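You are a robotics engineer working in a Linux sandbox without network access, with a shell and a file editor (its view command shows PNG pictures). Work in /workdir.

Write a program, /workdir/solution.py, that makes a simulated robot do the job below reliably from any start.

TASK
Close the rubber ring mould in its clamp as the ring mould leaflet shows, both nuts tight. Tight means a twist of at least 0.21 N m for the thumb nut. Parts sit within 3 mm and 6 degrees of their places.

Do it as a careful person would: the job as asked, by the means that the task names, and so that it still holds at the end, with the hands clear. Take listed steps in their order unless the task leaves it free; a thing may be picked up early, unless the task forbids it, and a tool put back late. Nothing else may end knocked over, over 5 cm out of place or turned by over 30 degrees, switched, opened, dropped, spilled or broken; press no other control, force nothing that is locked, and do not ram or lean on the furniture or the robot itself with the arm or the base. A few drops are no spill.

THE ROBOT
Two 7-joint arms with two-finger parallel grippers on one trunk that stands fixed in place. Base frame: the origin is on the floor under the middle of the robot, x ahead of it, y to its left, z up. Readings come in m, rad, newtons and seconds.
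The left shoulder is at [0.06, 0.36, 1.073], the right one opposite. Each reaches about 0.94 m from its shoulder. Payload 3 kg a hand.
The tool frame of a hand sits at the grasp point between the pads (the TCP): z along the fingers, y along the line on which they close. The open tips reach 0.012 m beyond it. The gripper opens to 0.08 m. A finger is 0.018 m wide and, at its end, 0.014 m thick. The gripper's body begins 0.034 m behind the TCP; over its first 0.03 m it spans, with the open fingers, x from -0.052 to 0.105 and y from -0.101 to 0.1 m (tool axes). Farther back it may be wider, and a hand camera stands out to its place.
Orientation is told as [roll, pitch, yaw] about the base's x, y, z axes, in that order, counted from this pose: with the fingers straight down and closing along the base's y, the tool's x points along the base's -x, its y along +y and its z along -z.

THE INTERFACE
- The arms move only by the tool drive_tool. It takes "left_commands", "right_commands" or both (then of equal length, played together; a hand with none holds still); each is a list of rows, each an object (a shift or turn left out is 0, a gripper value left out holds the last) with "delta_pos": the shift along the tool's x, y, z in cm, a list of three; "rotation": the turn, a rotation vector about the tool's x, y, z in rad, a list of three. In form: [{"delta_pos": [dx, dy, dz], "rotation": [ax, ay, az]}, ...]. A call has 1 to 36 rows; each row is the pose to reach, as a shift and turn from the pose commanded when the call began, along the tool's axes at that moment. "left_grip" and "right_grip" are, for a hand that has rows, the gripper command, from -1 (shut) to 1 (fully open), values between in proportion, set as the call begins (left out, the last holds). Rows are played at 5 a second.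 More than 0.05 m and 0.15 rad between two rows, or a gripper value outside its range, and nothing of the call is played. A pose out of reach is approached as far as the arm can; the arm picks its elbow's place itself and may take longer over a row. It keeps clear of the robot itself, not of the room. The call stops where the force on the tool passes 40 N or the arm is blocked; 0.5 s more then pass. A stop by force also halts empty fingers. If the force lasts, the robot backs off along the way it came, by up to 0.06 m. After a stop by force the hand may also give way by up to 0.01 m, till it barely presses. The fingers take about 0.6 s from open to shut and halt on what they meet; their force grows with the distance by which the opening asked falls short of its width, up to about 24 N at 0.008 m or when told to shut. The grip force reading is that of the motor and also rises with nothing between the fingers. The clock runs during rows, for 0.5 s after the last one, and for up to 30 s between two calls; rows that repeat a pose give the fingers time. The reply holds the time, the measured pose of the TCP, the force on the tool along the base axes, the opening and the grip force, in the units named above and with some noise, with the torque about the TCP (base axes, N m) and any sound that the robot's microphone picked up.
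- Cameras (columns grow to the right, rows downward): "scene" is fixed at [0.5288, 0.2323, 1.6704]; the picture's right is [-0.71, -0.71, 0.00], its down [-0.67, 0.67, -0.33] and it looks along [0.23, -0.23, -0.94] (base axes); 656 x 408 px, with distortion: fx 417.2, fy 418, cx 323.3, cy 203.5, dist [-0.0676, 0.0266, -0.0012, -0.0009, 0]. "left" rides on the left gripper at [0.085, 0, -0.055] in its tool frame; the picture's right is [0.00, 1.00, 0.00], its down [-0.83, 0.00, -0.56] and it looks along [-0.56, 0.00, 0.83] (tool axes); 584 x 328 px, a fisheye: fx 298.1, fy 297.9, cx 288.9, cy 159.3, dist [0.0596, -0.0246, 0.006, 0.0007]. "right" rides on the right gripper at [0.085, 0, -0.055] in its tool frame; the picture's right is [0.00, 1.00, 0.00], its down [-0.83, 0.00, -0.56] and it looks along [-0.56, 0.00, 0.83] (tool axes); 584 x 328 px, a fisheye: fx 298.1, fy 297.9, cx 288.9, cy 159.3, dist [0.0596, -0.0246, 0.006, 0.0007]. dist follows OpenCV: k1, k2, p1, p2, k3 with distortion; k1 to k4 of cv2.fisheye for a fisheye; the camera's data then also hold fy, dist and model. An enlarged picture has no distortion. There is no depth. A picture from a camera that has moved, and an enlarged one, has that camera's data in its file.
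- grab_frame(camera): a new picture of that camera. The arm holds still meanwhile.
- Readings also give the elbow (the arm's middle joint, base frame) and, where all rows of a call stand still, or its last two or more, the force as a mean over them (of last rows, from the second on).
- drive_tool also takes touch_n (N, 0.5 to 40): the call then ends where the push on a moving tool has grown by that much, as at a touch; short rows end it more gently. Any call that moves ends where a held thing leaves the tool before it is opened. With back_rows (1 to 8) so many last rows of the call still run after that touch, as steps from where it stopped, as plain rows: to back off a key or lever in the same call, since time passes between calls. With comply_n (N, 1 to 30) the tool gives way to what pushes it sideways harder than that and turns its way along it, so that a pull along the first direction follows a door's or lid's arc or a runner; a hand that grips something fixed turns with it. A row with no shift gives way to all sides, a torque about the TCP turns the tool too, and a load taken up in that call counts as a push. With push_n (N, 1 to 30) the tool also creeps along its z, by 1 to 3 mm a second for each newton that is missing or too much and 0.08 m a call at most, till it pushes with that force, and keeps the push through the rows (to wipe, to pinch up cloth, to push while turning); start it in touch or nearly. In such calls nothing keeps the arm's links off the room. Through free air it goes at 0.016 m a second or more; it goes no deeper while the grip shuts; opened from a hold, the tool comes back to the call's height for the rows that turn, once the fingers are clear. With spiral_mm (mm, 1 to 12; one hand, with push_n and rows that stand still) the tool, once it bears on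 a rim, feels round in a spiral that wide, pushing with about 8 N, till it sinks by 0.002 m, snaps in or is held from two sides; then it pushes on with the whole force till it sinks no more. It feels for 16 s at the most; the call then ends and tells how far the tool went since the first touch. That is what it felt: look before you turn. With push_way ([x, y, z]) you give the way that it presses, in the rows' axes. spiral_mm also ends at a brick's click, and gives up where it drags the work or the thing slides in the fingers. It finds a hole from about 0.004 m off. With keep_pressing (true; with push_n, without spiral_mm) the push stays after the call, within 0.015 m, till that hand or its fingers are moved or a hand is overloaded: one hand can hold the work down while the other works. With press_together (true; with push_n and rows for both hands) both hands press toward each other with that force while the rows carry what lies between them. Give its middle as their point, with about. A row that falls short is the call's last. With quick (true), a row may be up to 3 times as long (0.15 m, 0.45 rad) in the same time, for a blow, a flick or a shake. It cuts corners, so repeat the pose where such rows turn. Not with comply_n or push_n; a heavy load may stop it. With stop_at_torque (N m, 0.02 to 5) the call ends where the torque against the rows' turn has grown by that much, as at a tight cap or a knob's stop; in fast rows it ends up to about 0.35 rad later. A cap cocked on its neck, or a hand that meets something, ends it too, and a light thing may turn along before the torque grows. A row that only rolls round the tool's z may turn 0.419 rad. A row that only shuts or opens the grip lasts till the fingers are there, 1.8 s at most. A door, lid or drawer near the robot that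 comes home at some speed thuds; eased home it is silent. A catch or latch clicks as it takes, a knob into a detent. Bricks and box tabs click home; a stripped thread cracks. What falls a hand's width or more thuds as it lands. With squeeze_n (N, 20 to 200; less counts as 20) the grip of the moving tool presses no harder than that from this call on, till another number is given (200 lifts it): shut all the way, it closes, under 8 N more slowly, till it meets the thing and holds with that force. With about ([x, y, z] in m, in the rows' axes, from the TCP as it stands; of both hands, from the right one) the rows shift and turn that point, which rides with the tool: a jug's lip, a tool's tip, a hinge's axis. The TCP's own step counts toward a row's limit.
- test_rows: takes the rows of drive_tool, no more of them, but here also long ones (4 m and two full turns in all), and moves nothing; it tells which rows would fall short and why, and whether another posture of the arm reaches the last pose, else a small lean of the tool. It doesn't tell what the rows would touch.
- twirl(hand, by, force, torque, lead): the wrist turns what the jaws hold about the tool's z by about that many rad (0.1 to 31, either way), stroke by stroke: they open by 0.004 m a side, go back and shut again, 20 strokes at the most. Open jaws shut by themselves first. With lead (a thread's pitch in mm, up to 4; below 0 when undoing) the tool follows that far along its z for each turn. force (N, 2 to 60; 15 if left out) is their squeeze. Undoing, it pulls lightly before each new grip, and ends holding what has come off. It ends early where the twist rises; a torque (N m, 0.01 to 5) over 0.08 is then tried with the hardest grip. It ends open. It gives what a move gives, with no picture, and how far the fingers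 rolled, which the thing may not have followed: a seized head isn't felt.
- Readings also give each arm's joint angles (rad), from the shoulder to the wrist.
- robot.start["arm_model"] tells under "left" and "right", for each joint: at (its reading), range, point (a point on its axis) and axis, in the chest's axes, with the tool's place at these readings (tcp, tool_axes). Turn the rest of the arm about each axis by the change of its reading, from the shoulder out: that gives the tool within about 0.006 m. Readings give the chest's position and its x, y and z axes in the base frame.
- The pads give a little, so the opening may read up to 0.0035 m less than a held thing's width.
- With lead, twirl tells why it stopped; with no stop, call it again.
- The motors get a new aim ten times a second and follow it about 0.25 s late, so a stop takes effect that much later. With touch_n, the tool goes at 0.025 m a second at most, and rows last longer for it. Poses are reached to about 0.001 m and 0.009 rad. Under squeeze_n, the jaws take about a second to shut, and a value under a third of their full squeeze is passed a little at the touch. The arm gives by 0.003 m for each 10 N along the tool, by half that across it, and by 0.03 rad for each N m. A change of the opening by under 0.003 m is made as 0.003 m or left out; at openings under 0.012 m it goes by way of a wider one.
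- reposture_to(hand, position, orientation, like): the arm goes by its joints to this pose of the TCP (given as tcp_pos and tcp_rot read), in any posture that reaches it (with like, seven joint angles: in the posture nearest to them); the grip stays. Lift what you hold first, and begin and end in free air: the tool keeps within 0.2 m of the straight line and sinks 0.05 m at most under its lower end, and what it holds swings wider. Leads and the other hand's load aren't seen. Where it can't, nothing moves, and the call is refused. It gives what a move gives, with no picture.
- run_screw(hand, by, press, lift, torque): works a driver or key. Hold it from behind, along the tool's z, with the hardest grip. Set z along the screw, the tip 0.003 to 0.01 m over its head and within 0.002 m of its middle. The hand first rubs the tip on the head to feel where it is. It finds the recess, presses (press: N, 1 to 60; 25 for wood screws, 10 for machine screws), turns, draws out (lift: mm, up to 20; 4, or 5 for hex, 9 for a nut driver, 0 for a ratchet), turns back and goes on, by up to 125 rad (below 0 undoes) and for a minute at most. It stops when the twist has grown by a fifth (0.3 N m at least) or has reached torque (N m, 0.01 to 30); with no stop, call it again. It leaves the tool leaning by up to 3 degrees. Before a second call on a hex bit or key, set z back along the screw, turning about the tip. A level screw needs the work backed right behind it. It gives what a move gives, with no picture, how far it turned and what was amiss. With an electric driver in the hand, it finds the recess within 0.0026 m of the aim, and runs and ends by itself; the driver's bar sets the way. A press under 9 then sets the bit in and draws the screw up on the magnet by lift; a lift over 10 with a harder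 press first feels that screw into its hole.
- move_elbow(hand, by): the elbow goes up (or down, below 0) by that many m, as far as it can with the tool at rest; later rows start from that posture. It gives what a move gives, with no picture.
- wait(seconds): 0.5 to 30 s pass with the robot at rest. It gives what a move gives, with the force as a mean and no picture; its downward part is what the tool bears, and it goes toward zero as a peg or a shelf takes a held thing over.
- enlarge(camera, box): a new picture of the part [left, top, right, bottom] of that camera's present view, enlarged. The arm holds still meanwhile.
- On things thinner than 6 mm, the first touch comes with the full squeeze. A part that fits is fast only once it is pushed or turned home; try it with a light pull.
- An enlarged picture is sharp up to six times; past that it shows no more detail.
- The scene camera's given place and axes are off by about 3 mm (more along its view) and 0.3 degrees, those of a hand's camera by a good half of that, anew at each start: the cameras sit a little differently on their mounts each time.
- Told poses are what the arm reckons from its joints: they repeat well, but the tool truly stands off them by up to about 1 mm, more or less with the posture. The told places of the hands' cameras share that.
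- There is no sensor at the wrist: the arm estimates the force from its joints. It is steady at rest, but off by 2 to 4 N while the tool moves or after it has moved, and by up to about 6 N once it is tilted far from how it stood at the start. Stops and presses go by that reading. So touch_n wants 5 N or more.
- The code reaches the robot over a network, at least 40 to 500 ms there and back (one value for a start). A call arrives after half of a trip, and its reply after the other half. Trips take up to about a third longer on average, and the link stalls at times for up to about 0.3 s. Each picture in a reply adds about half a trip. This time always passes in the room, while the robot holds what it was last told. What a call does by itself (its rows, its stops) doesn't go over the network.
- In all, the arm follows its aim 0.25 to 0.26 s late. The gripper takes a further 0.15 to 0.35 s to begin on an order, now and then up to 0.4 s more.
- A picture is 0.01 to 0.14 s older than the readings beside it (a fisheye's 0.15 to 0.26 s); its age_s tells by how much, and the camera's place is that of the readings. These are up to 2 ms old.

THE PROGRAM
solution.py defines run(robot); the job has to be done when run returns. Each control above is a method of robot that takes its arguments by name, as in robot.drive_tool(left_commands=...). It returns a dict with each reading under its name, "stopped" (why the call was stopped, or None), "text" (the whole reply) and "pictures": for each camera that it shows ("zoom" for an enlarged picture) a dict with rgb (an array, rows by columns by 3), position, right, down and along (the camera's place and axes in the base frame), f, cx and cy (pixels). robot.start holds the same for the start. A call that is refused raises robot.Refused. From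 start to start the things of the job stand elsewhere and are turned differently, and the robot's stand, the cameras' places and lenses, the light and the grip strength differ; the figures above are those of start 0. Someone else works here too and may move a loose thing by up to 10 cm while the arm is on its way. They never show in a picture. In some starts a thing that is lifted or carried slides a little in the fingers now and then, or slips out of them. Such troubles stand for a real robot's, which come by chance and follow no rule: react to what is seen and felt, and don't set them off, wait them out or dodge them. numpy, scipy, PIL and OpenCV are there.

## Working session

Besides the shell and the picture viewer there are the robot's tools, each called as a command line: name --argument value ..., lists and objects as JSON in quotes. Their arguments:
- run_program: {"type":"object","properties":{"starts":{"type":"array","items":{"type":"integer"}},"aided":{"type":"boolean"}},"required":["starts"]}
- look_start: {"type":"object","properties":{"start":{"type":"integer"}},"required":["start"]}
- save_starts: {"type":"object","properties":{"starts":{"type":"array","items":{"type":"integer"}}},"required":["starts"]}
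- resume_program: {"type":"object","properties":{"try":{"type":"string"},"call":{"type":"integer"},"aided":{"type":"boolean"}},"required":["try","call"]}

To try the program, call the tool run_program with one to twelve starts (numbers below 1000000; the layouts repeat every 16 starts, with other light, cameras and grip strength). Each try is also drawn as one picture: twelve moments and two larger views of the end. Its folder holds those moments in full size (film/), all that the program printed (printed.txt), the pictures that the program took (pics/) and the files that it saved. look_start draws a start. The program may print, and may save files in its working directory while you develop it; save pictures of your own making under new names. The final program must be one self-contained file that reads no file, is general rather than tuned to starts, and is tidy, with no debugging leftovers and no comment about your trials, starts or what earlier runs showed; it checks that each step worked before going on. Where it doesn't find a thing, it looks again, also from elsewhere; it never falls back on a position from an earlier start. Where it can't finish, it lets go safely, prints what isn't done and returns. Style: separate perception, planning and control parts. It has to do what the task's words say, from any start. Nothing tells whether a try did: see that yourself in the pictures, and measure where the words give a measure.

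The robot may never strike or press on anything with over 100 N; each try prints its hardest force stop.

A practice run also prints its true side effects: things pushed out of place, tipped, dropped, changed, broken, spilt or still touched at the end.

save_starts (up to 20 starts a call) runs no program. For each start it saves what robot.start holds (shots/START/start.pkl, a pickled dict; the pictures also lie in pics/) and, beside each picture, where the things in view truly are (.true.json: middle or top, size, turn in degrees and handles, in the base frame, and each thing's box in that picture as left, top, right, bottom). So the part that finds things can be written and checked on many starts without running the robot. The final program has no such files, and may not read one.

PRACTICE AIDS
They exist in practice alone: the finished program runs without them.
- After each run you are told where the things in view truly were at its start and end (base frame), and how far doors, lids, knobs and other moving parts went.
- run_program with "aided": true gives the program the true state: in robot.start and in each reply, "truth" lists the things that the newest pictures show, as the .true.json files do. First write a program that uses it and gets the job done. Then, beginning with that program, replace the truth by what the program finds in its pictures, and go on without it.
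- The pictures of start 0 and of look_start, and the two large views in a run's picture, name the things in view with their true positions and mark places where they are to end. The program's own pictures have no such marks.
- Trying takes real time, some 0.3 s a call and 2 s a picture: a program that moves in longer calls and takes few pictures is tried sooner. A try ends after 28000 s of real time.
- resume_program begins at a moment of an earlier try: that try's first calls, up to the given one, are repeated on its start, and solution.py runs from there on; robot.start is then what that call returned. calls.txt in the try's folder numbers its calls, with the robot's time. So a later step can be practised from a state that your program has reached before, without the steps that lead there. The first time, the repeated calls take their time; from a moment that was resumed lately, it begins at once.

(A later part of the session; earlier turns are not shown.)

run_program --starts '[176,177,178,179,180,181,182,183]'

```text
start 176: the program ran to its end; ended at 1440 s after 485 calls; force stops 0; side effects: none; picture: runs/074_start176/film.png
truly, at the start (base frame, m): mould clamp middle [0.764, 0.002, 0.776], turned -3.0 degrees; yellow mould half middle [0.642, 0.108, 0.748], turned 103.0 degrees; pink mould half middle [0.736, 0.148, 0.748], turned -25.0 degrees; pressure plate middle [0.606, -0.03, 0.744], turned -93.0 degrees; slim brass core middle [0.758, 0.222, 0.751], turned -47.0 degrees; stout brass core middle [0.607, 0.304, 0.751], turned -114.0 degrees; brass sprue bush middle [0.835, -0.176, 0.757], turned 112.0 degrees; thumb nut middle [0.83, -0.106, 0.747], turned -139.0 degrees; thumb nut middle [0.584, -0.17, 0.747], turned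 -52.0 degrees; black case middle [0.68, 0.31, 0.749], turned -94.0 degrees; white card box right front ear middle [0.633, 0.392, 0.741], turned to -0.0 degrees (shut 90.0, open 0.0); white card box right side middle [0.718, 0.392, 0.741], turned to 0.0 degrees (shut 90.0, open 0.0); orange case middle [0.77, 0.305, 0.749], turned -82.0 degrees; white card box inner wall middle [0.586, 0.5, 0.741], turned to 0.0 degrees (shut 90.0, open 0.0); white card box wall top middle [0.61, 0.5, 0.741], turned to -0.0 degrees (shut 90.0, open 0.0); white card box front wall middle [0.635, 0.5, 0.741], turned to -0.0 degrees (shut 90.0, open 0.0)
truly, at the end (base frame, m): mould clamp middle [0.722, -0.09, 0.776], turned -3.0 degrees; yellow mould half middle [0.723, -0.09, 0.76], turned -3.0 degrees; pink mould half middle [0.722, -0.09, 0.776], turned -2.0 degrees; pressure plate middle [0.722, -0.089, 0.788], turned 178.0 degrees; slim brass core middle [0.705, -0.089, 0.771], turned -50.0 degrees; stout brass core middle [0.738, -0.091, 0.771], turned -116.0 degrees; brass sprue bush middle [0.721, -0.107, 0.789], turned 115.0 degrees; thumb nut middle [0.778, -0.092, 0.799], turned -143.0 degrees; thumb nut middle [0.666, -0.087, 0.799], turned -138.0 degrees; white card box inner wall middle [0.586, 0.5, 0.741], turned to 0.0 degrees (shut 90.0, open 0.0); white card box wall top middle [0.61, 0.5, 0.741], turned to -0.0 degrees (shut 90.0, open 0.0); white card box front wall middle [0.635, 0.5, 0.741], turned to -0.0 degrees (shut 90.0, open 0.0); white card box left front ear middle [0.633, 0.608, 0.741], turned to -0.0 degrees (shut 90.0, open 0.0); white card box right front ear middle [0.633, 0.392, 0.741], turned to -0.0 degrees (shut 90.0, open 0.0)
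truly, parts that move: white card box right front ear turns from 90 (shut) to 0 (open) degrees: -0 at the start, -0 to -0 on the way, -0 at the end; white card box right side turns from 90 (shut) to 0 (open) degrees: 0 at the start, 0 to 0 on the way, 0 at the end; white card box inner wall turns from 90 (shut) to 0 (open) degrees: 0 at the start, 0 to 0 on the way, 0 at the end; white card box wall top turns from 90 (shut) to 0 (open) degrees: -0 at the start, -0 to -0 on the way, -0 at the end; white card box front wall turns from 90 (shut) to 0 (open) degrees: -0 at the start, -0 to -0 on the way, -0 at the end; white card box left front ear turns from 90 (shut) to 0 (open) degrees: -0 at the start, -0 to -0 on the way, -0 at the end; white card box right back ear turns from 90 (shut) to 0 (open) degrees: 0 at the start, 0 to 0 on the way, 0 at the end; white card box right lid wing turns from 90 (shut) to 0 (open) degrees: 0 at the start, 0 to 0 on the way, 0 at the end
Set back: the part slipped out of the fingers.
Set back: the part slipped out of the fingers.
Set back: the part slipped out of the fingers.
The mould is closed and both nuts are tight.

start 177: the program ran to its end; ended at 1797 s after 736 calls; force stops 0; side effects: none; picture: runs/074_start177/film.png
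truly, at the start (base frame, m): mould clamp middle [0.663, 0.028, 0.776], turned 5.0 degrees; yellow mould half middle [0.503, 0.28, 0.748], turned 40.0 degrees; pink mould half middle [0.424, -0.088, 0.748], turned 105.0 degrees; pressure plate middle [0.469, 0.056, 0.744], turned -95.0 degrees; slim brass core middle [0.504, -0.087, 0.751], turned -56.0 degrees; stout brass core middle [0.625, 0.294, 0.751], turned 83.0 degrees; brass sprue bush middle [0.638, -0.107, 0.757], turned 61.0 degrees; thumb nut middle [0.513, 0.183, 0.747], turned -101.0 degrees; thumb nut middle [0.566, -0.069, 0.747], turned -145.0 degrees; bush block middle [0.67, 0.19, 0.75], turned -90.0 degrees; orange case middle [0.62, 0.355, 0.749], turned -82.0 degrees; black case middle [0.53, 0.36, 0.749], turned -94.0 degrees; white card box right side middle [0.568, 0.442, 0.741], turned to 0.0 degrees (shut 90.0, open 0.0); white card box right back ear middle [0.651, 0.442, 0.741], turned to 0.0 degrees (shut 90.0, open 0.0); ring mould leaflet middle [0.906, 0.15, 0.873], turned -97.0 degrees; white card box right front ear middle [0.483, 0.442, 0.741], turned to -0.0 degrees (shut 90.0, open 0.0)
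truly, at the end (base frame, m): mould clamp middle [0.65, 0.027, 0.776], turned 5.0 degrees; yellow mould half middle [0.651, 0.026, 0.76], turned 5.0 degrees; pink mould half middle [0.651, 0.027, 0.776], turned 4.0 degrees; pressure plate middle [0.651, 0.026, 0.788], turned -175.0 degrees; slim brass core middle [0.634, 0.025, 0.771], turned 151.0 degrees; stout brass core middle [0.667, 0.028, 0.771], turned 83.0 degrees; brass sprue bush middle [0.638, -0.107, 0.757], turned 61.0 degrees; thumb nut middle [0.706, 0.031, 0.807], turned -107.0 degrees; thumb nut middle [0.476, 0.018, 0.754], turned -164.0 degrees; white card box inner wall middle [0.436, 0.55, 0.741], turned to 0.0 degrees (shut 90.0, open 0.0); white card box wall top middle [0.46, 0.55, 0.741], turned to -0.0 degrees (shut 90.0, open 0.0); white card box front wall middle [0.485, 0.55, 0.741], turned to -0.0 degrees (shut 90.0, open 0.0); white card box right front ear middle [0.483, 0.442, 0.741], turned to -0.0 degrees (shut 90.0, open 0.0); white card box left front ear middle [0.483, 0.658, 0.741], turned to -0.0 degrees (shut 90.0, open 0.0); black case middle [0.53, 0.36, 0.749], turned -94.0 degrees; white card box middle [0.568, 0.55, 0.741], turned -90.0 degrees
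truly, parts that move: white card box right side turns from 90 (shut) to 0 (open) degrees: 0 at the start, 0 to 0 on the way, 0 at the end; white card box right back ear turns from 90 (shut) to 0 (open) degrees: 0 at the start, 0 to 0 on the way, 0 at the end; white card box right front ear turns from 90 (shut) to 0 (open) degrees: -0 at the start, -0 to -0 on the way, -0 at the end; white card box inner wall turns from 90 (shut) to 0 (open) degrees: 0 at the start, 0 to 0 on the way, 0 at the end; white card box wall top turns from 90 (shut) to 0 (open) degrees: -0 at the start, -0 to -0 on the way, -0 at the end; white card box front wall turns from 90 (shut) to 0 (open) degrees: -0 at the start, -0 to -0 on the way, -0 at the end; white card box left front ear turns from 90 (shut) to 0 (open) degrees: -0 at the start, -0 to -0 on the way, -0 at the end; white card box right lid wing turns from 90 (shut) to 0 (open) degrees: 0 at the start, 0 to 0 on the way, 0 at the end
Set back: the part slipped out of the fingers.
Set back: the slim core is not where it was.
Set back: the fingers came down on something at the slim core.
Set back: the fingers came down on something at the slim core.
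Set back: the fingers came down on something at the slim core.
Set back: the part slipped out of the fingers.
Set back: the thumb nut is not where it was.
Set back: the thumb nut is not where it was.
Set back: the thumb nut is not where it was.
Set back: the fingers did not close on the thumb nut.
Set back: the fingers did not close on the thumb nut.
Set back: the fingers did not close on the thumb nut.
Set back: the fingers did not close on the thumb nut.
Set back: the fingers did not close on the thumb nut.
Not done: the thumb nut is not in its place; the sprue bush is not in its place; the nuts are not tight.

start 178: the program ran to its end; ended at 1002 s after 340 calls; force stops 0; side effects: none; picture: runs/074_start178/film.png
truly, at the start (base frame, m): mould clamp middle [0.579, 0.035, 0.776], turned 106.0 degrees; yellow mould half middle [0.528, 0.251, 0.748], turned -147.0 degrees; pink mould half middle [0.561, -0.114, 0.748], turned 122.0 degrees; pressure plate middle [0.429, 0.04, 0.744], turned -86.0 degrees; slim brass core middle [0.694, 0.099, 0.751], turned -44.0 degrees; stout brass core middle [0.678, -0.107, 0.751], turned -40.0 degrees; brass sprue bush middle [0.689, 0.057, 0.757], turned -16.0 degrees; thumb nut middle [0.472, -0.084, 0.747], turned 164.0 degrees; thumb nut middle [0.445, 0.262, 0.747], turned -129.0 degrees; black case middle [0.53, 0.36, 0.749], turned -94.0 degrees; orange case middle [0.62, 0.355, 0.749], turned -82.0 degrees; white card box right front ear middle [0.483, 0.442, 0.741], turned to -0.0 degrees (shut 90.0, open 0.0); white card box right side middle [0.568, 0.442, 0.741], turned to 0.0 degrees (shut 90.0, open 0.0); bush block middle [0.67, 0.19, 0.75], turned -90.0 degrees; white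 card box right back ear middle [0.651, 0.442, 0.741], turned to 0.0 degrees (shut 90.0, open 0.0); white card box front wall middle [0.485, 0.55, 0.741], turned to -0.0 degrees (shut 90.0, open 0.0)
truly, at the end (base frame, m): mould clamp middle [0.574, 0.036, 0.776], turned 102.0 degrees; yellow mould half middle [0.575, 0.035, 0.76], turned 101.0 degrees; pink mould half middle [0.575, 0.036, 0.776], turned 101.0 degrees; pressure plate middle [0.575, 0.035, 0.788], turned -78.0 degrees; slim brass core middle [0.578, 0.019, 0.771], turned -3.0 degrees; stout brass core middle [0.572, 0.051, 0.771], turned -43.0 degrees; brass sprue bush middle [0.592, 0.038, 0.789], turned -19.0 degrees; thumb nut middle [0.585, -0.019, 0.799], turned -7.0 degrees; thumb nut middle [0.563, 0.091, 0.799], turned 156.0 degrees; white card box inner wall middle [0.436, 0.55, 0.741], turned to 0.0 degrees (shut 90.0, open 0.0); white card box wall top middle [0.46, 0.55, 0.741], turned to -0.0 degrees (shut 90.0, open 0.0); white card box front wall middle [0.485, 0.55, 0.741], turned to -0.0 degrees (shut 90.0, open 0.0); white card box right front ear middle [0.483, 0.442, 0.741], turned to -0.0 degrees (shut 90.0, open 0.0); white card box left front ear middle [0.483, 0.658, 0.741], turned to -0.0 degrees (shut 90.0, open 0.0); black case middle [0.53, 0.36, 0.749], turned -94.0 degrees; white card box middle [0.568, 0.55, 0.741], turned -90.0 degrees
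truly, parts that move: white card box right front ear turns from 90 (shut) to 0 (open) degrees: -0 at the start, -0 to -0 on the way, -0 at the end; white card box right side turns from 90 (shut) to 0 (open) degrees: 0 at the start, 0 to 0 on the way, 0 at the end; white card box right back ear turns from 90 (shut) to 0 (open) degrees: 0 at the start, 0 to 0 on the way, 0 at the end; white card box front wall turns from 90 (shut) to 0 (open) degrees: -0 at the start, -0 to -0 on the way, -0 at the end; white card box inner wall turns from 90 (shut) to 0 (open) degrees: 0 at the start, 0 to 0 on the way, 0 at the end; white card box wall top turns from 90 (shut) to 0 (open) degrees: -0 at the start, -0 to -0 on the way, -0 at the end; white card box left front ear turns from 90 (shut) to 0 (open) degrees: -0 at the start, -0 to -0 on the way, -0 at the end; white card box right lid wing turns from 90 (shut) to 0 (open) degrees: 0 at the start, 0 to 0 on the way, 0 at the end
The mould is closed and both nuts are tight.

start 179: the program ran to its end; ended at 1457 s after 465 calls; force stops 0; side effects: none; picture: runs/074_start179/film.png
truly, at the start (base frame, m): mould clamp middle [0.559, -0.043, 0.776], turned 38.0 degrees; yellow mould half middle [0.479, 0.184, 0.748], turned -167.0 degrees; pink mould half middle [0.632, -0.213, 0.748], turned 62.0 degrees; pressure plate middle [0.608, 0.179, 0.744], turned 179.0 degrees; slim brass core middle [0.396, -0.037, 0.751], turned -170.0 degrees; stout brass core middle [0.689, -0.122, 0.751], turned 23.0 degrees; brass sprue bush middle [0.703, -0.001, 0.757], turned 166.0 degrees; thumb nut middle [0.564, 0.09, 0.747], turned 109.0 degrees; thumb nut middle [0.519, -0.217, 0.747], turned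 164.0 degrees; bush block middle [0.67, 0.09, 0.75], turned -90.0 degrees; orange case middle [0.62, 0.255, 0.749], turned -82.0 degrees; black case middle [0.53, 0.26, 0.749], turned -94.0 degrees; white card box right side middle [0.568, 0.342, 0.741], turned to 0.0 degrees (shut 90.0, open 0.0); white card box right back ear middle [0.651, 0.342, 0.741], turned to 0.0 degrees (shut 90.0, open 0.0); white card box right front ear middle [0.483, 0.342, 0.741], turned to -0.0 degrees (shut 90.0, open 0.0); ring mould leaflet middle [0.909, -0.01, 0.873], turned -71.0 degrees
truly, at the end (base frame, m): mould clamp middle [0.557, -0.042, 0.776], turned 37.0 degrees; yellow mould half middle [0.558, -0.042, 0.76], turned 37.0 degrees; pink mould half middle [0.558, -0.043, 0.776], turned 37.0 degrees; pressure plate middle [0.558, -0.042, 0.788], turned 37.0 degrees; slim brass core middle [0.544, -0.052, 0.771], turned -175.0 degrees; stout brass core middle [0.571, -0.033, 0.771], turned 23.0 degrees; brass sprue bush middle [0.569, -0.056, 0.789], turned 159.0 degrees; thumb nut middle [0.602, -0.009, 0.799], turned -6.0 degrees; thumb nut middle [0.512, -0.076, 0.799], turned 72.0 degrees; white card box inner wall middle [0.436, 0.45, 0.741], turned to 0.0 degrees (shut 90.0, open 0.0); white card box wall top middle [0.46, 0.45, 0.741], turned to -0.0 degrees (shut 90.0, open 0.0); white card box front wall middle [0.485, 0.45, 0.741], turned to -0.0 degrees (shut 90.0, open 0.0); white card box left front ear middle [0.483, 0.558, 0.741], turned to -0.0 degrees (shut 90.0, open 0.0); white card box right front ear middle [0.483, 0.342, 0.741], turned to -0.0 degrees (shut 90.0, open 0.0); red case middle [0.53, 0.64, 0.749], turned -85.0 degrees; white card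 box middle [0.568, 0.45, 0.741], turned -90.0 degrees
truly, parts that move: white card box right side turns from 90 (shut) to 0 (open) degrees: 0 at the start, 0 to 0 on the way, 0 at the end; white card box right back ear turns from 90 (shut) to 0 (open) degrees: 0 at the start, 0 to 0 on the way, 0 at the end; white card box right front ear turns from 90 (shut) to 0 (open) degrees: -0 at the start, -0 to -0 on the way, -0 at the end; white card box inner wall turns from 90 (shut) to 0 (open) degrees: 0 at the start, 0 to 0 on the way, 0 at the end; white card box wall top turns from 90 (shut) to 0 (open) degrees: -0 at the start, -0 to -0 on the way, -0 at the end; white card box front wall turns from 90 (shut) to 0 (open) degrees: -0 at the start, -0 to -0 on the way, -0 at the end; white card box left front ear turns from 90 (shut) to 0 (open) degrees: -0 at the start, -0 to -0 on the way, -0 at the end; white card box right lid wing turns from 90 (shut) to 0 (open) degrees: 0 at the start, 0 to 0 on the way, 0 at the end
Set back: the part slipped out of the fingers.
Planning anew: the thumb nut lies otherwise than was planned for.
The mould is closed and both nuts are tight.

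start 180: the program ran to its end; ended at 1080 s after 329 calls; force stops 0; side effects: none; picture: runs/074_start180/film.png
truly, at the start (base frame, m): mould clamp middle [0.729, 0.117, 0.776], turned 162.0 degrees; yellow mould half middle [0.507, 0.245, 0.748], turned -46.0 degrees; pink mould half middle [0.7, -0.009, 0.748], turned 68.0 degrees; pressure plate middle [0.554, 0.003, 0.744], turned -71.0 degrees; slim brass core middle [0.779, 0.254, 0.751], turned -33.0 degrees; stout brass core middle [0.817, 0.241, 0.751], turned 173.0 degrees; brass sprue bush middle [0.527, 0.129, 0.757], turned -31.0 degrees; thumb nut middle [0.469, -0.045, 0.747], turned -11.0 degrees; thumb nut middle [0.508, -0.107, 0.747], turned 20.0 degrees; black case middle [0.58, 0.41, 0.749], turned -94.0 degrees; bush block middle [0.72, 0.24, 0.75], turned -90.0 degrees; orange case middle [0.67, 0.405, 0.749], turned -82.0 degrees; white card box right front ear middle [0.533, 0.492, 0.741], turned to -0.0 degrees (shut 90.0, open 0.0); white card box right side middle [0.618, 0.492, 0.741], turned to 0.0 degrees (shut 90.0, open 0.0)
truly, at the end (base frame, m): mould clamp middle [0.726, 0.117, 0.776], turned 159.0 degrees; yellow mould half middle [0.727, 0.116, 0.76], turned 159.0 degrees; pink mould half middle [0.726, 0.116, 0.776], turned 159.0 degrees; pressure plate middle [0.727, 0.117, 0.788], turned -22.0 degrees; slim brass core middle [0.742, 0.11, 0.771], turned -40.0 degrees; stout brass core middle [0.712, 0.122, 0.771], turned 168.0 degrees; brass sprue bush middle [0.733, 0.132, 0.789], turned -38.0 degrees; thumb nut middle [0.778, 0.097, 0.799], turned -115.0 degrees; thumb nut middle [0.674, 0.138, 0.799], turned -86.0 degrees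; white card box inner wall middle [0.486, 0.6, 0.741], turned to 0.0 degrees (shut 90.0, open 0.0); white card box right front ear middle [0.533, 0.492, 0.741], turned to -0.0 degrees (shut 90.0, open 0.0); white card box wall top middle [0.51, 0.6, 0.741], turned to -0.0 degrees (shut 90.0, open 0.0); white card box front wall middle [0.535, 0.6, 0.741], turned to -0.0 degrees (shut 90.0, open 0.0); black case middle [0.58, 0.41, 0.749], turned -94.0 degrees; white card box right side middle [0.618, 0.492, 0.741], turned to 0.0 degrees (shut 90.0, open 0.0); white card box left front ear middle [0.533, 0.708, 0.741], turned to -0.0 degrees (shut 90.0, open 0.0)
truly, parts that move: white card box right front ear turns from 90 (shut) to 0 (open) degrees: -0 at the start, -0 to -0 on the way, -0 at the end; white card box right side turns from 90 (shut) to 0 (open) degrees: 0 at the start, 0 to 0 on the way, 0 at the end; white card box inner wall turns from 90 (shut) to 0 (open) degrees: 0 at the start, 0 to 0 on the way, 0 at the end; white card box wall top turns from 90 (shut) to 0 (open) degrees: -0 at the start, -0 to -0 on the way, -0 at the end; white card box front wall turns from 90 (shut) to 0 (open) degrees: -0 at the start, -0 to -0 on the way, -0 at the end; white card box left front ear turns from 90 (shut) to 0 (open) degrees: -0 at the start, -0 to -0 on the way, -0 at the end; white card box right back ear turns from 90 (shut) to 0 (open) degrees: 0 at the start, 0 to 0 on the way, 0 at the end; white card box right lid wing turns from 90 (shut) to 0 (open) degrees: 0 at the start, 0 to 0 on the way, 0 at the end
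The mould is closed and both nuts are tight.

start 181: the program ran to its end; ended at 1226 s after 382 calls; force stops 0; side effects: none; picture: runs/074_start181/film.png
truly, at the start (base frame, m): mould clamp middle [0.743, -0.032, 0.776], turned 165.0 degrees; yellow mould half middle [0.675, 0.309, 0.748], turned -71.0 degrees; pink mould half middle [0.706, 0.101, 0.748], turned 86.0 degrees; pressure plate middle [0.568, 0.151, 0.744], turned -78.0 degrees; slim brass core middle [0.747, 0.318, 0.751], turned -178.0 degrees; stout brass core middle [0.902, 0.154, 0.751], turned 166.0 degrees; brass sprue bush middle [0.642, 0.185, 0.757], turned -60.0 degrees; thumb nut middle [0.75, 0.214, 0.747], turned 41.0 degrees; thumb nut middle [0.6, -0.105, 0.747], turned 52.0 degrees; black case middle [0.68, 0.41, 0.749], turned -94.0 degrees; bush block middle [0.82, 0.24, 0.75], turned -90.0 degrees; orange case middle [0.77, 0.405, 0.749], turned -82.0 degrees; white card box right front ear middle [0.633, 0.492, 0.741], turned to -0.0 degrees (shut 90.0, open 0.0); white card box right side middle [0.718, 0.492, 0.741], turned to 0.0 degrees (shut 90.0, open 0.0); white card box right back ear middle [0.801, 0.492, 0.741], turned to 0.0 degrees (shut 90.0, open 0.0); white card box inner wall middle [0.586, 0.6, 0.741], turned to 0.0 degrees (shut 90.0, open 0.0)
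truly, at the end (base frame, m): mould clamp middle [0.683, -0.036, 0.776], turned 161.0 degrees; yellow mould half middle [0.683, -0.037, 0.76], turned 161.0 degrees; pink mould half middle [0.682, -0.036, 0.776], turned 161.0 degrees; pressure plate middle [0.684, -0.036, 0.788], turned -19.0 degrees; slim brass core middle [0.698, -0.042, 0.771], turned 178.0 degrees; stout brass core middle [0.667, -0.031, 0.771], turned -166.0 degrees; brass sprue bush middle [0.688, -0.02, 0.789], turned -64.0 degrees; thumb nut middle [0.63, -0.018, 0.799], turned -72.0 degrees; thumb nut middle [0.736, -0.054, 0.799], turned -71.0 degrees; white card box inner wall middle [0.586, 0.6, 0.741], turned to 0.0 degrees (shut 90.0, open 0.0); white card box wall top middle [0.61, 0.6, 0.741], turned to -0.0 degrees (shut 90.0, open 0.0); white card box right front ear middle [0.633, 0.492, 0.741], turned to -0.0 degrees (shut 90.0, open 0.0); white card box front wall middle [0.635, 0.6, 0.741], turned to -0.0 degrees (shut 90.0, open 0.0)
truly, parts that move: white card box right front ear turns from 90 (shut) to 0 (open) degrees: -0 at the start, -0 to -0 on the way, -0 at the end; white card box right side turns from 90 (shut) to 0 (open) degrees: 0 at the start, 0 to 0 on the way, 0 at the end; white card box right back ear turns from 90 (shut) to 0 (open) degrees: 0 at the start, 0 to 0 on the way, 0 at the end; white card box inner wall turns from 90 (shut) to 0 (open) degrees: 0 at the start, 0 to 0 on the way, 0 at the end; white card box wall top turns from 90 (shut) to 0 (open) degrees: -0 at the start, -0 to -0 on the way, -0 at the end; white card box front wall turns from 90 (shut) to 0 (open) degrees: -0 at the start, -0 to -0 on the way, -0 at the end; white card box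 right lid wing turns from 90 (shut) to 0 (open) degrees: 0 at the start, 0 to 0 on the way, 0 at the end
Set back: the stout core is not where it was.
The mould is closed and both nuts are tight.

start 182: the program ran to its end; ended at 1241 s after 419 calls; force stops 0; side effects: none; picture: runs/074_start182/film.png
truly, at the start (base frame, m): mould clamp middle [0.759, -0.02, 0.776], turned -164.0 degrees; yellow mould half middle [0.795, -0.171, 0.748], turned -78.0 degrees; pink mould half middle [0.602, -0.073, 0.748], turned 81.0 degrees; pressure plate middle [0.513, -0.064, 0.744], turned 102.0 degrees; slim brass core middle [0.578, 0.089, 0.751], turned 96.0 degrees; stout brass core middle [0.642, 0.057, 0.751], turned 145.0 degrees; brass sprue bush middle [0.87, 0.13, 0.757], turned -90.0 degrees; thumb nut middle [0.711, -0.238, 0.747], turned -47.0 degrees; thumb nut middle [0.545, -0.212, 0.747], turned -30.0 degrees; black case middle [0.63, 0.26, 0.749], turned -94.0 degrees; white card box right front ear middle [0.583, 0.342, 0.741], turned to -0.0 degrees (shut 90.0, open 0.0); orange case middle [0.72, 0.255, 0.749], turned -82.0 degrees; white card box right side middle [0.668, 0.342, 0.741], turned to 0.0 degrees (shut 90.0, open 0.0); bush block middle [0.77, 0.09, 0.75], turned -90.0 degrees; white card box right back ear middle [0.751, 0.342, 0.741], turned to 0.0 degrees (shut 90.0, open 0.0); white card box inner wall middle [0.536, 0.45, 0.741], turned to 0.0 degrees (shut 90.0, open 0.0)
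truly, at the end (base frame, m): mould clamp middle [0.718, -0.05, 0.776], turned -167.0 degrees; yellow mould half middle [0.718, -0.05, 0.76], turned -167.0 degrees; pink mould half middle [0.719, -0.049, 0.776], turned -167.0 degrees; pressure plate middle [0.718, -0.05, 0.788], turned 13.0 degrees; slim brass core middle [0.735, -0.045, 0.771], turned 95.0 degrees; stout brass core middle [0.703, -0.053, 0.771], turned 144.0 degrees; brass sprue bush middle [0.715, -0.032, 0.789], turned -91.0 degrees; thumb nut middle [0.663, -0.063, 0.799], turned -138.0 degrees; thumb nut middle [0.772, -0.037, 0.799], turned -126.0 degrees; white card box inner wall middle [0.536, 0.45, 0.741], turned to 0.0 degrees (shut 90.0, open 0.0); white card box wall top middle [0.56, 0.45, 0.741], turned to -0.0 degrees (shut 90.0, open 0.0); white card box left front ear middle [0.583, 0.558, 0.741], turned to -0.0 degrees (shut 90.0, open 0.0); white card box front wall middle [0.585, 0.45, 0.741], turned to -0.0 degrees (shut 90.0, open 0.0); white card box right front ear middle [0.583, 0.342, 0.741], turned to -0.0 degrees (shut 90.0, open 0.0); red case middle [0.63, 0.64, 0.749], turned -85.0 degrees; white card box middle [0.668, 0.45, 0.741], turned -90.0 degrees
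truly, parts that move: white card box right front ear turns from 90 (shut) to 0 (open) degrees: -0 at the start, -0 to -0 on the way, -0 at the end; white card box right side turns from 90 (shut) to 0 (open) degrees: 0 at the start, 0 to 0 on the way, 0 at the end; white card box right back ear turns from 90 (shut) to 0 (open) degrees: 0 at the start, 0 to 0 on the way, 0 at the end; white card box inner wall turns from 90 (shut) to 0 (open) degrees: 0 at the start, 0 to 0 on the way, 0 at the end; white card box wall top turns from 90 (shut) to 0 (open) degrees: -0 at the start, -0 to -0 on the way, -0 at the end; white card box front wall turns from 90 (shut) to 0 (open) degrees: -0 at the start, -0 to -0 on the way, -0 at the end; white card box left front ear turns from 90 (shut) to 0 (open) degrees: -0 at the start, -0 to -0 on the way, -0 at the end; white card box right lid wing turns from 90 (shut) to 0 (open) degrees: 0 at the start, 0 to 0 on the way, 0 at the end
Set back: the views of the pink mould half do not agree.
Set back: the part slipped out of the fingers.
The mould is closed and both nuts are tight.

start 183: the program ran to its end; ended at 1114 s after 353 calls; force stops 0; side effects: none; picture: runs/074_start183/film.png
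truly, at the start (base frame, m): mould clamp middle [0.688, 0.02, 0.776], turned -165.0 degrees; yellow mould half middle [0.543, -0.004, 0.748], turned 15.0 degrees; pink mould half middle [0.62, -0.116, 0.748], turned -41.0 degrees; pressure plate middle [0.475, 0.147, 0.744], turned -81.0 degrees; slim brass core middle [0.458, 0.262, 0.751], turned -91.0 degrees; stout brass core middle [0.543, -0.119, 0.751], turned 146.0 degrees; brass sprue bush middle [0.71, 0.205, 0.757], turned 140.0 degrees; thumb nut middle [0.471, -0.135, 0.747], turned -5.0 degrees; thumb nut middle [0.745, -0.182, 0.747], turned 157.0 degrees; black case middle [0.53, 0.31, 0.749], turned -94.0 degrees; white card box right front ear middle [0.483, 0.392, 0.741], turned to -0.0 degrees (shut 90.0, open 0.0); orange case middle [0.62, 0.305, 0.749], turned -82.0 degrees; white card box right side middle [0.568, 0.392, 0.741], turned to 0.0 degrees (shut 90.0, open 0.0); white card box right back ear middle [0.651, 0.392, 0.741], turned to 0.0 degrees (shut 90.0, open 0.0); white card box front wall middle [0.485, 0.5, 0.741], turned to -0.0 degrees (shut 90.0, open 0.0); white card box wall top middle [0.46, 0.5, 0.741], turned to -0.0 degrees (shut 90.0, open 0.0)
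truly, at the end (base frame, m): mould clamp middle [0.687, 0.021, 0.776], turned -166.0 degrees; yellow mould half middle [0.687, 0.021, 0.76], turned -165.0 degrees; pink mould half middle [0.688, 0.021, 0.776], turned -167.0 degrees; pressure plate middle [0.687, 0.021, 0.788], turned -166.0 degrees; slim brass core middle [0.704, 0.025, 0.771], turned -88.0 degrees; stout brass core middle [0.672, 0.017, 0.771], turned 160.0 degrees; brass sprue bush middle [0.684, 0.037, 0.789], turned 138.0 degrees; thumb nut middle [0.632, 0.007, 0.799], turned -70.0 degrees; thumb nut middle [0.741, 0.035, 0.799], turned 80.0 degrees; white card box inner wall middle [0.436, 0.5, 0.741], turned to 0.0 degrees (shut 90.0, open 0.0); white card box wall top middle [0.46, 0.5, 0.741], turned to -0.0 degrees (shut 90.0, open 0.0); white card box front wall middle [0.485, 0.5, 0.741], turned to -0.0 degrees (shut 90.0, open 0.0); white card box left front ear middle [0.483, 0.608, 0.741], turned to -0.0 degrees (shut 90.0, open 0.0); white card box right front ear middle [0.483, 0.392, 0.741], turned to -0.0 degrees (shut 90.0, open 0.0); white card box middle [0.568, 0.5, 0.741], turned -90.0 degrees; white card box left side middle [0.568, 0.608, 0.741], turned to 0.0 degrees (shut 90.0, open 0.0)
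truly, parts that move: white card box right front ear turns from 90 (shut) to 0 (open) degrees: -0 at the start, -0 to -0 on the way, -0 at the end; white card box right side turns from 90 (shut) to 0 (open) degrees: 0 at the start, 0 to 0 on the way, 0 at the end; white card box right back ear turns from 90 (shut) to 0 (open) degrees: 0 at the start, 0 to 0 on the way, 0 at the end; white card box front wall turns from 90 (shut) to 0 (open) degrees: -0 at the start, -0 to -0 on the way, -0 at the end; white card box wall top turns from 90 (shut) to 0 (open) degrees: -0 at the start, -0 to -0 on the way, -0 at the end; white card box inner wall turns from 90 (shut) to 0 (open) degrees: 0 at the start, 0 to 0 on the way, 0 at the end; white card box left front ear turns from 90 (shut) to 0 (open) degrees: -0 at the start, -0 to -0 on the way, -0 at the end; white card box left side turns from 90 (shut) to 0 (open) degrees: 0 at the start, 0 to 0 on the way, 0 at the end
Set back: the stout core is not where it was.
The mould is closed and both nuts are tight.
```

View /workdir/runs/073_start175/film.png

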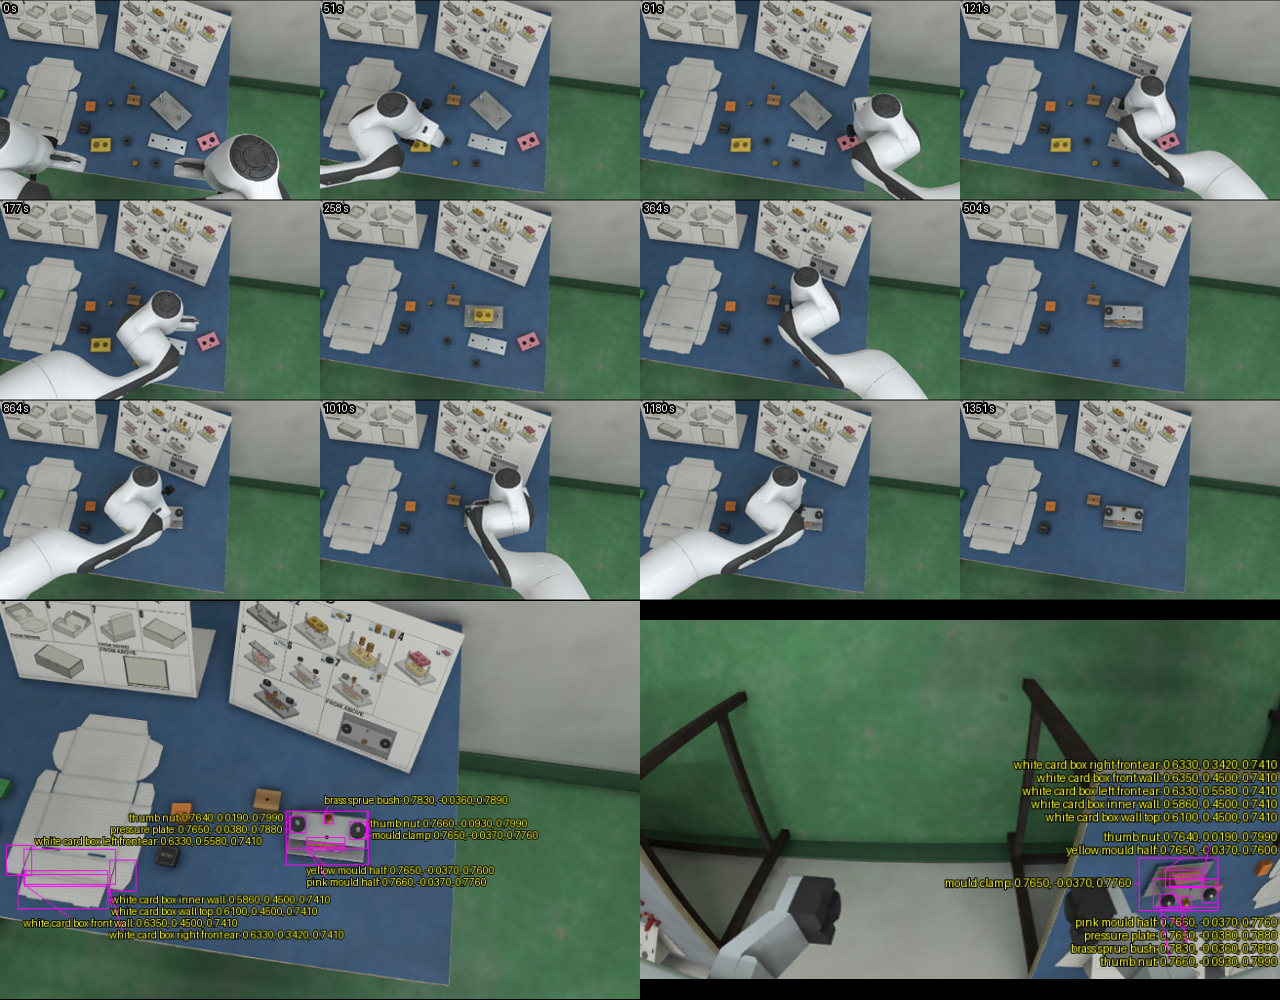

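```bash
cd /workdir; ./build.sh; ls runs/074_start177; sed -n 1,5p runs/074_start177/calls.txt | cut -c1-200; ls runs/074_start177/pics | tail -5; cat src/35_find.py src/36_astray.py
```

```text
calls.txt
film
film.png
pics
printed.txt
solution.py
1 3.2 s drive_tool
2 4.7 s reposture_to
3 7.1 s drive_tool
4 7.2 s enlarge
5 9.7 s drive_tool
784_zoom.png
786_zoom.json
786_zoom.png
790_zoom.json
790_zoom.png
ON_TABLE = (0.01, 0.01, 0.3 * MM, 0.0003, 0.0003, 0.3)
ANY_HEIGHT = (0.01, 0.01, 0.01, 0.002, 0.002, 0.3)
IN_STACK = (1 * MM, 1 * MM, 0.1 * MM, 0.0003, 0.0003, 0.02)
ON_STUD = (0.1 * MM, 0.1 * MM, 3 * MM, 0.0003, 0.0003, 0.3)
IN_SEAT = (0.3 * MM, 0.3 * MM, 2 * MM, 0.0003, 0.0003, 0.02)
COCKED = (3 * MM, 3 * MM, 3 * MM, 0.1, 0.1, 0.1)
ASTRAY = (0.01, 0.01, 0.01, 0.3, 0.3, 0.3)
IN_FINGERS = (1 * MM, 0.3 * MM, 2 * MM, 0.002, 0.03, 0.003)
FAIR_SUPPORT, CLEAR_SUPPORT, PLAIN_SUPPORT, FULL_SUPPORT = 0.42, 0.52, 0.6, 0.78


def levelled(pose):
    return flat_pose(*pose[:3, 3], yaw_of(pose))


def fit_resting(views, shape, pose, leeway, others, reach=4 * MM):
    """A fit of a part that is not held; a round one has no turn about its axis to be found."""
    spins = shape.is_round and abs(pose[2, 2]) > 0.5
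    return fit_pose(views, shape, pose, leeway[:5] + (1e-3,) if spins else leeway, others, reach=reach)


def likeliest(fits):
    """The best of some fits; the first is the one expected, and gives way only to a clearly better one."""
    expected, *others = fits
    return max([(expected, expected[1] + 0.08)] + [(fit, fit[1]) for fit in others], key=lambda entry: entry[1])[0]


def level_or_cocked(view, shape, fit, others):
    """The fit, unless it is poor and the part is plainly seen to lie cocked there, with one side up on something."""
    if fit[1] > FULL_SUPPORT:
        return fit
    cocked = fit_resting([view], shape, fit[0], COCKED, others)
    return likeliest([fit, cocked]) if cocked[1] > FULL_SUPPORT else fit


def hull_slice(views, masks, z):
    """The cells at height z that the views, bar one in five, show inside their masks; NaN where none looks."""
    layers = np.sort([view.from_above(mask, z) for view, mask in zip(views, masks)], 0)
    return np.take_along_axis(layers, np.isfinite(layers).sum(0, keepdims=True) // 5, 0)[0]


def table_height(views):
    """Roughly the height at which the views agree best on where the table's top shows."""
    def discord(z):
        layers = [view.from_above(view.colours["table"], z) for view in views]
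        shared = np.isfinite(layers).sum(0) > 1
        most, least = np.fmax.reduce(layers)[shared], np.fmin.reduce(layers)[shared]
        return (most - least).sum() / max(most.sum(), 1.0) if most.sum() > 2000 else 1.0

    rough = min(np.arange(0.56, 0.92, 0.02), key=discord)
    return min(rough + np.arange(-16, 17, 4) * MM, key=discord) - 4 * MM


def table_top(bare):
    """The map's cells that lie on the table: the smallest rectangle round all that is seen bare."""
    top = np.zeros(Grid.SHAPE, np.uint8)
    cells = np.argwhere(ndimage.binary_opening(bare, iterations=8))[:, ::-1].astype(np.int32)
    if len(cells):
        cv2.fillConvexPoly(top, cv2.boxPoints(cv2.minAreaRect(cells)).round().astype(np.int32), 1)
    return top > 0


def wide_parts(mask):
    """The parts of a map's mask that are wider than any part of the mould."""
    return Grid.depth_inside(Grid.depth_inside(mask) <= 0.06) < 0.06


def peaks_of(scores, least, spacing):
    """The cells at which a map's scores peak, the highest first and one to a ridge."""
    ridges, count = ndimage.label((scores > least) & (scores > ndimage.maximum_filter(scores, int(spacing / Grid.CELL)) - 1e-4), np.ones((3, 3)))
    return sorted(ndimage.maximum_position(scores, ridges, range(1, count + 1)), key=lambda cell: -scores[cell])


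def outline_template(shape, yaw):
    """Weights that add up the cells inside the outline and take off those in a band around it."""
    corners = shape.outline @ rotation(UP * yaw)[:2, :2].T
    half = int(np.abs(corners).max() / Grid.CELL) + 4
    inside = np.zeros((8 * (2 * half + 1),) * 2, np.uint8)
    cv2.fillConvexPoly(inside, np.rint(8 * (corners[:, ::-1] / Grid.CELL + half) + 3.5).astype(np.int32), 1)
    band = (cv2.distanceTransform(1 - inside, cv2.DIST_L2, 3) < 20) & (inside == 0)
    inside, band = (cv2.resize(part.astype(np.float32), None, fx=1 / 8, fy=1 / 8, interpolation=cv2.INTER_AREA)
                    for part in (inside, band))
    return inside / inside.sum() - band / band.sum()


def outline_matches(views, shape, table, allowed, colours):
    """Poses at which the shape's outline stands out in its colours, the best first, with their scores."""
    shoulder = max(shape.waist, shape.height - 6 * MM)
    evidence = hull_slice(views, [np.any([view.colours[name] for name in colours], 0) for view in views], table + shoulder)
    if shape.waist < shape.height:
        evidence = np.fmin(evidence, hull_slice(views, [~view.colours["table"] for view in views], table + shape.waist))
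    evidence = np.nan_to_num(evidence, nan=0.4)
    yaws = np.arange(0, np.pi, np.radians(5)) if shape.period >= np.pi else [0.0]
    best, best_yaw = np.zeros(Grid.SHAPE, np.float32), np.zeros(Grid.SHAPE, np.float32)
    for yaw in yaws:
        scores = cv2.filter2D(evidence, -1, outline_template(shape, yaw)) * allowed
        best_yaw[scores > best] = yaw
        best = np.maximum(best, scores)
    return [(flat_pose(*Grid.place(cell), table, best_yaw[cell]), float(best[cell])) for cell in peaks_of(best, 0.42, shape.width)[:8]]


def look_alike_turns(shape):
    """Turns that leave the outline as it is, or nearly, but not the part."""
    return {2 * np.pi: (0.0, np.pi), np.pi / 6: (0.0, np.pi / 12)}.get(shape.period, (0.0,))


def fit_any_way_round(view, shape, pose, others):
    fits = [fit_resting([view], shape, pose @ flat_pose(yaw=turn), ON_TABLE, others) for turn in look_alike_turns(shape)]
    return max(fits, key=lambda fit: fit[1])


def fit_held(view, shape, pose, axes, others):
    """Where a held part is, which may have slid or tipped between the fingers; axes are the tool's."""
    fits = []
    for tip, slide in itertools.product((0.0, 0.15, -0.15), (0, 3, 6, -3, 9, 12)):
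        guess = nudged(pose, np.concatenate([-UP * slide * MM, axes[:, 1] * tip]))
        fits.append(fit_pose([view], shape, guess, IN_FINGERS, others, reach=2.5 * MM, axes=axes))
        if fits[-1][1] > FULL_SUPPORT:
            break
    return likeliest(fits)


def fit_view_by_view(views, shape, pose, others):
    """The mean of the fits to each view alone, which bears cameras that disagree a little."""
    shown = [share_shown(view, shape, pose, others) for view in views]
    fits = [fit_resting([view], shape, pose, ON_TABLE, others) for view, share in zip(views, shown) if share > 0.6 * max(shown)]
    if not fits:
        return pose, 0.0
    weights = np.array([support for _, support in fits]) ** 3 + 1e-6
    step = np.average([pose_difference(fitted, pose) for fitted, _ in fits], 0, weights)
    return nudged(pose, step), float(np.mean([support for _, support in fits]))


def looks_hollow(views, top):
    """Whether a brass part's top has a dark middle, as the bush's funnel has."""
    middle = top + np.concatenate([circle(radius * MM, 0, count=12)[:, :3] for radius in (1, 2.5, 4)])
    rim = top + circle(6.5 * MM, 0, count=24)[:, :3]
    ratios = [np.percentile(view.sample(view.project(middle))[:, 0], 15) / np.median(view.sample(view.project(rim))[:, 0] + 1)
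              for view in views if view.clear_of(middle, ()).all()]
    return bool(ratios) and np.median(ratios) < 0.8


def brass_top_agrees(views, shape, pose):
    return not (shape.is_round and is_upright(pose)) or looks_hollow(views, transform(pose, UP * shape.height)) == (shape is BUSH)


def sightings(views, shape, table, allowed, others=(), colours=None):
    """Where the views show a part of this shape standing on the table: (merit, shape, pose), merit up to 1."""
    found = []
    for guess, score in outline_matches(views, shape, table, allowed, colours or [shape.colour]):
        fits = [fit_view_by_view(views, shape, guess @ flat_pose(yaw=turn), others) for turn in look_alike_turns(shape)]
        pose, support = max(fits, key=lambda fit: fit[1])
        if support > 0.45:
            found.append((support * np.sqrt(score) * (1 if brass_top_agrees(views, shape, pose) else 0.6), shape, pose))
    return found


def brass_spots(views, table, allowed):
    """Places on the table at which something small looks like brass, the likeliest first."""
    def share_of_views(z):
        layers = np.array([view.from_above(view.colours["gold"], z) for view in views])
        return np.nansum(layers, 0) / np.maximum(np.isfinite(layers).sum(0), 1)

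    disc = outline_template(SLIM, 0.0)
    scores = np.max([cv2.filter2D(share_of_views(table + z * MM).astype(np.float32), -1, disc) for z in (12, 22, 33)], 0) * allowed
    return [np.append(Grid.place(cell), table) for cell in peaks_of(scores, 0.25, 40 * MM)[:6]]


def silhouette_match(view, shape, pose, evidence):
    """Slide the part over the table to where its silhouette stands out best: (score, pose)."""
    def shrunk(image):
        return cv2.resize(image.astype(np.float32), None, fx=0.25, fy=0.25, interpolation=cv2.INTER_AREA)

    inside = shrunk(view.shadow_of([(shape.solids, pose)], 0.0))
    if inside.sum() < 9:
        return 0.0, pose
    reach = int(0.4 * np.sqrt(inside.sum())) | 1
    near = cv2.dilate(inside, cv2.getStructuringElement(cv2.MORPH_ELLIPSE, (reach + 2, reach + 2)))
    left, top, width, height = cv2.boundingRect((near > 0).astype(np.uint8))
    template = (inside / inside.sum() - (near - inside) / (near - inside).sum())[top:top + height, left:left + width]
    _, score, _, corner = cv2.minMaxLoc(cv2.matchTemplate(shrunk(evidence), template, cv2.TM_CCORR))
    middle = corners_of((shape.solids, pose)).mean(0)
    pixel = view.project(middle) + 4 * (np.array(corner) - (left, top))
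    return score, shifted(pose, view.on_level(pixel, middle[2]) - middle)


def close_sightings(view, shape, spot, others):
    """Fits of a brass part near the spot, standing and in each of its rests: (pose, support)."""
    evidence = (0.5 * view.colours["gold"] + 0.5 * ~view.colours["table"]) * (view.unblocked & ~view.shadow_of(others, 1.5 * MM))
    fits = []
    for rest in (np.eye(4), *shape.rests):
        yaws = ALL_YAWS if abs(rest[2, 2]) < 0.5 else (0.0,)
        matches = sorted((silhouette_match(view, shape, flat_pose(*spot, yaw) @ rest, evidence) for yaw in yaws), key=lambda match: -match[0])
        for _, guess in matches[:4]:
            score, guess = silhouette_match(view, shape, guess, evidence)
            if score > 0.3:
                fits.append(fit_resting([view], shape, guess, ON_TABLE, others))
    return fits


def surface_samples(shape):
    """Points spread evenly over the part's surface, counted from its middle, and the outward normals there."""
    def distance(points):
        return np.min([solid.distance(points) for solid in shape.solids], 0)

    corners = corners_of((shape.padded(1 * MM), np.eye(4)))
    points = np.random.default_rng(0).uniform(corners.min(0), corners.max(0), (9000, 3))
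    points = points[np.abs(distance(points)) < 0.4 * MM][:300]
    normals = unit(np.stack([distance(points + step) - distance(points - step) for step in 0.1 * MM * np.eye(3)], -1))
    outside = distance(points + 1 * MM * normals) > 0.4 * MM
    return points[outside] - UP * shape.height / 2, normals[outside]


def unexplained(view, colour, things):
    """How much each pixel speaks for (up to 1) or against a part of the colour that is none of the things."""
    evidence = np.where(view.colours[colour], 1.0, np.where(view.colours["table"], -1.0, -0.5))
    explained = np.zeros(evidence.shape, bool)
    for thing in sorted(things, key=lambda thing: thing.position[2]):
        alike = thing.shape.colour == colour
        explained[view.shadow_of([(thing.shape.solids, thing.pose)], 1.5 * MM if alike else -1.5 * MM)] = alike
    return cv2.blur((np.minimum(evidence, ~explained) * view.unblocked).astype(np.float32), (7, 7))


def evidence_at(views, images, points):
    return np.array([view.contains(pixels := view.project(points)) * view.sample(pixels, image) for view, image in zip(views, images)])


def patches_of(points):
    """The points, parted into those that hang together as seen from above, in the order of their first ones."""
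    mask = np.zeros(Grid.SHAPE, bool)
    mask[Grid.cells(points)] = True
    labels = ndimage.label(ndimage.binary_dilation(mask))[0][Grid.cells(points)]
    return [points[labels == label] for label in dict.fromkeys(labels) if (labels == label).sum() > 8]


def covering_poses(views, images, shape, seeds, table):
    """Poses of any slant at which the silhouette is filled with the part's colour and a band around it is not, the best first.

    They are found by a random search that starts with the part's middle at the seeds.
    """
    def scores_of(middles, axes):
        spokes, outward = points @ axes.swapaxes(1, 2), normals @ axes.swapaxes(1, 2)
        facing = np.array([np.abs(outward @ unit(view.eye - middles)[..., None])[..., 0] for view in views])
        inner, outer = (scale ** 2 * (facing * evidence_at(views, images, middles[:, None] + scale * spokes)).mean((0, 2))
                        for scale in (1, 1.25))
        return inner - 0.6 * (outer - inner) - 20 * np.maximum(table - middles[:, 2] - spokes[..., 2].min(1), 0)

    chance, (points, normals) = np.random.default_rng(0), surface_samples(shape)
    middles, axes = chance.choice(seeds, 400), Rotation.from_quat(chance.normal(size=(400, 4))).as_matrix()
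    scores = scores_of(middles, axes)
    for spread in np.geomspace(1.0, 0.04, 150):
        steps = spread * chance.normal(size=(len(scores), 6)) * (chance.random((len(scores), 6)) < 0.5)
        moved, turned = middles + 0.3 * shape.width * steps[:, :3], rotation(0.6 * steps[:, 3:]) @ axes
        trial = scores_of(moved, turned)
        better = trial > scores
        middles[better], axes[better], scores[better] = moved[better], turned[better], trial[better]
        kept = np.argsort(-scores)[:max(30, int(0.975 * len(scores)))]
        middles, axes, scores = middles[kept], axes[kept], scores[kept]
    return [make_pose(middle, turn) @ flat_pose(z=-shape.height / 2) for middle, turn, score in zip(middles, axes, scores) if score > 0.1]


def look_alikes(shape, pose):
    """The poses that give much the same silhouette as this one."""
    ways_up = [way for way in (pose, pose @ turned_over(2, shape.height / 2, shape.height / 2)) if way[2, 2] >= 0 or not shape.reversible]
    return [way @ flat_pose(yaw=turn) for way in ways_up for turn in look_alike_turns(shape)]


def fit_any_pose(views, shape, things, seeds, table):
    """Find a part however it lies, near seeds given with the likeliest first; returns its pose and its support."""
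    def fitted(pose, reach):
        return fit_pose(views, shape, pose, ASTRAY[:5] + (1e-3,) if shape.is_round else ASTRAY, others, reach=reach, axes=pose[:3, :3])

    def shown(fit):
        return np.mean([share_shown(view, shape, fit[0], others) for view in views])

    def merit(fit):
        return (2 * fit[1] - 1) * shown(fit)

    others = [(thing.shape.solids, thing.pose) for thing in things]
    images = [unexplained(view, shape.colour, things) for view in views]
    found = [(None, 0.0)]
    for patch in patches_of(seeds[evidence_at(views, images, seeds).mean(0) > 0.3])[:5]:
        if found[-1][1] < FULL_SUPPORT:
            guesses = covering_poses(views, images, shape, patch, table)[::3]
            fits = [fitted(alike, 5 * MM) for guess in guesses for alike in look_alikes(shape, guess)]
            fits += [fitted(alike, 3 * MM) for pose, _ in sorted(fits, key=merit)[-2:] for alike in look_alikes(shape, pose)]
            found += [fit for fit in sorted(fits, key=merit)[-1:] if shown(fit) > 0.2]
    return max(found, key=lambda fit: fit[1])
```

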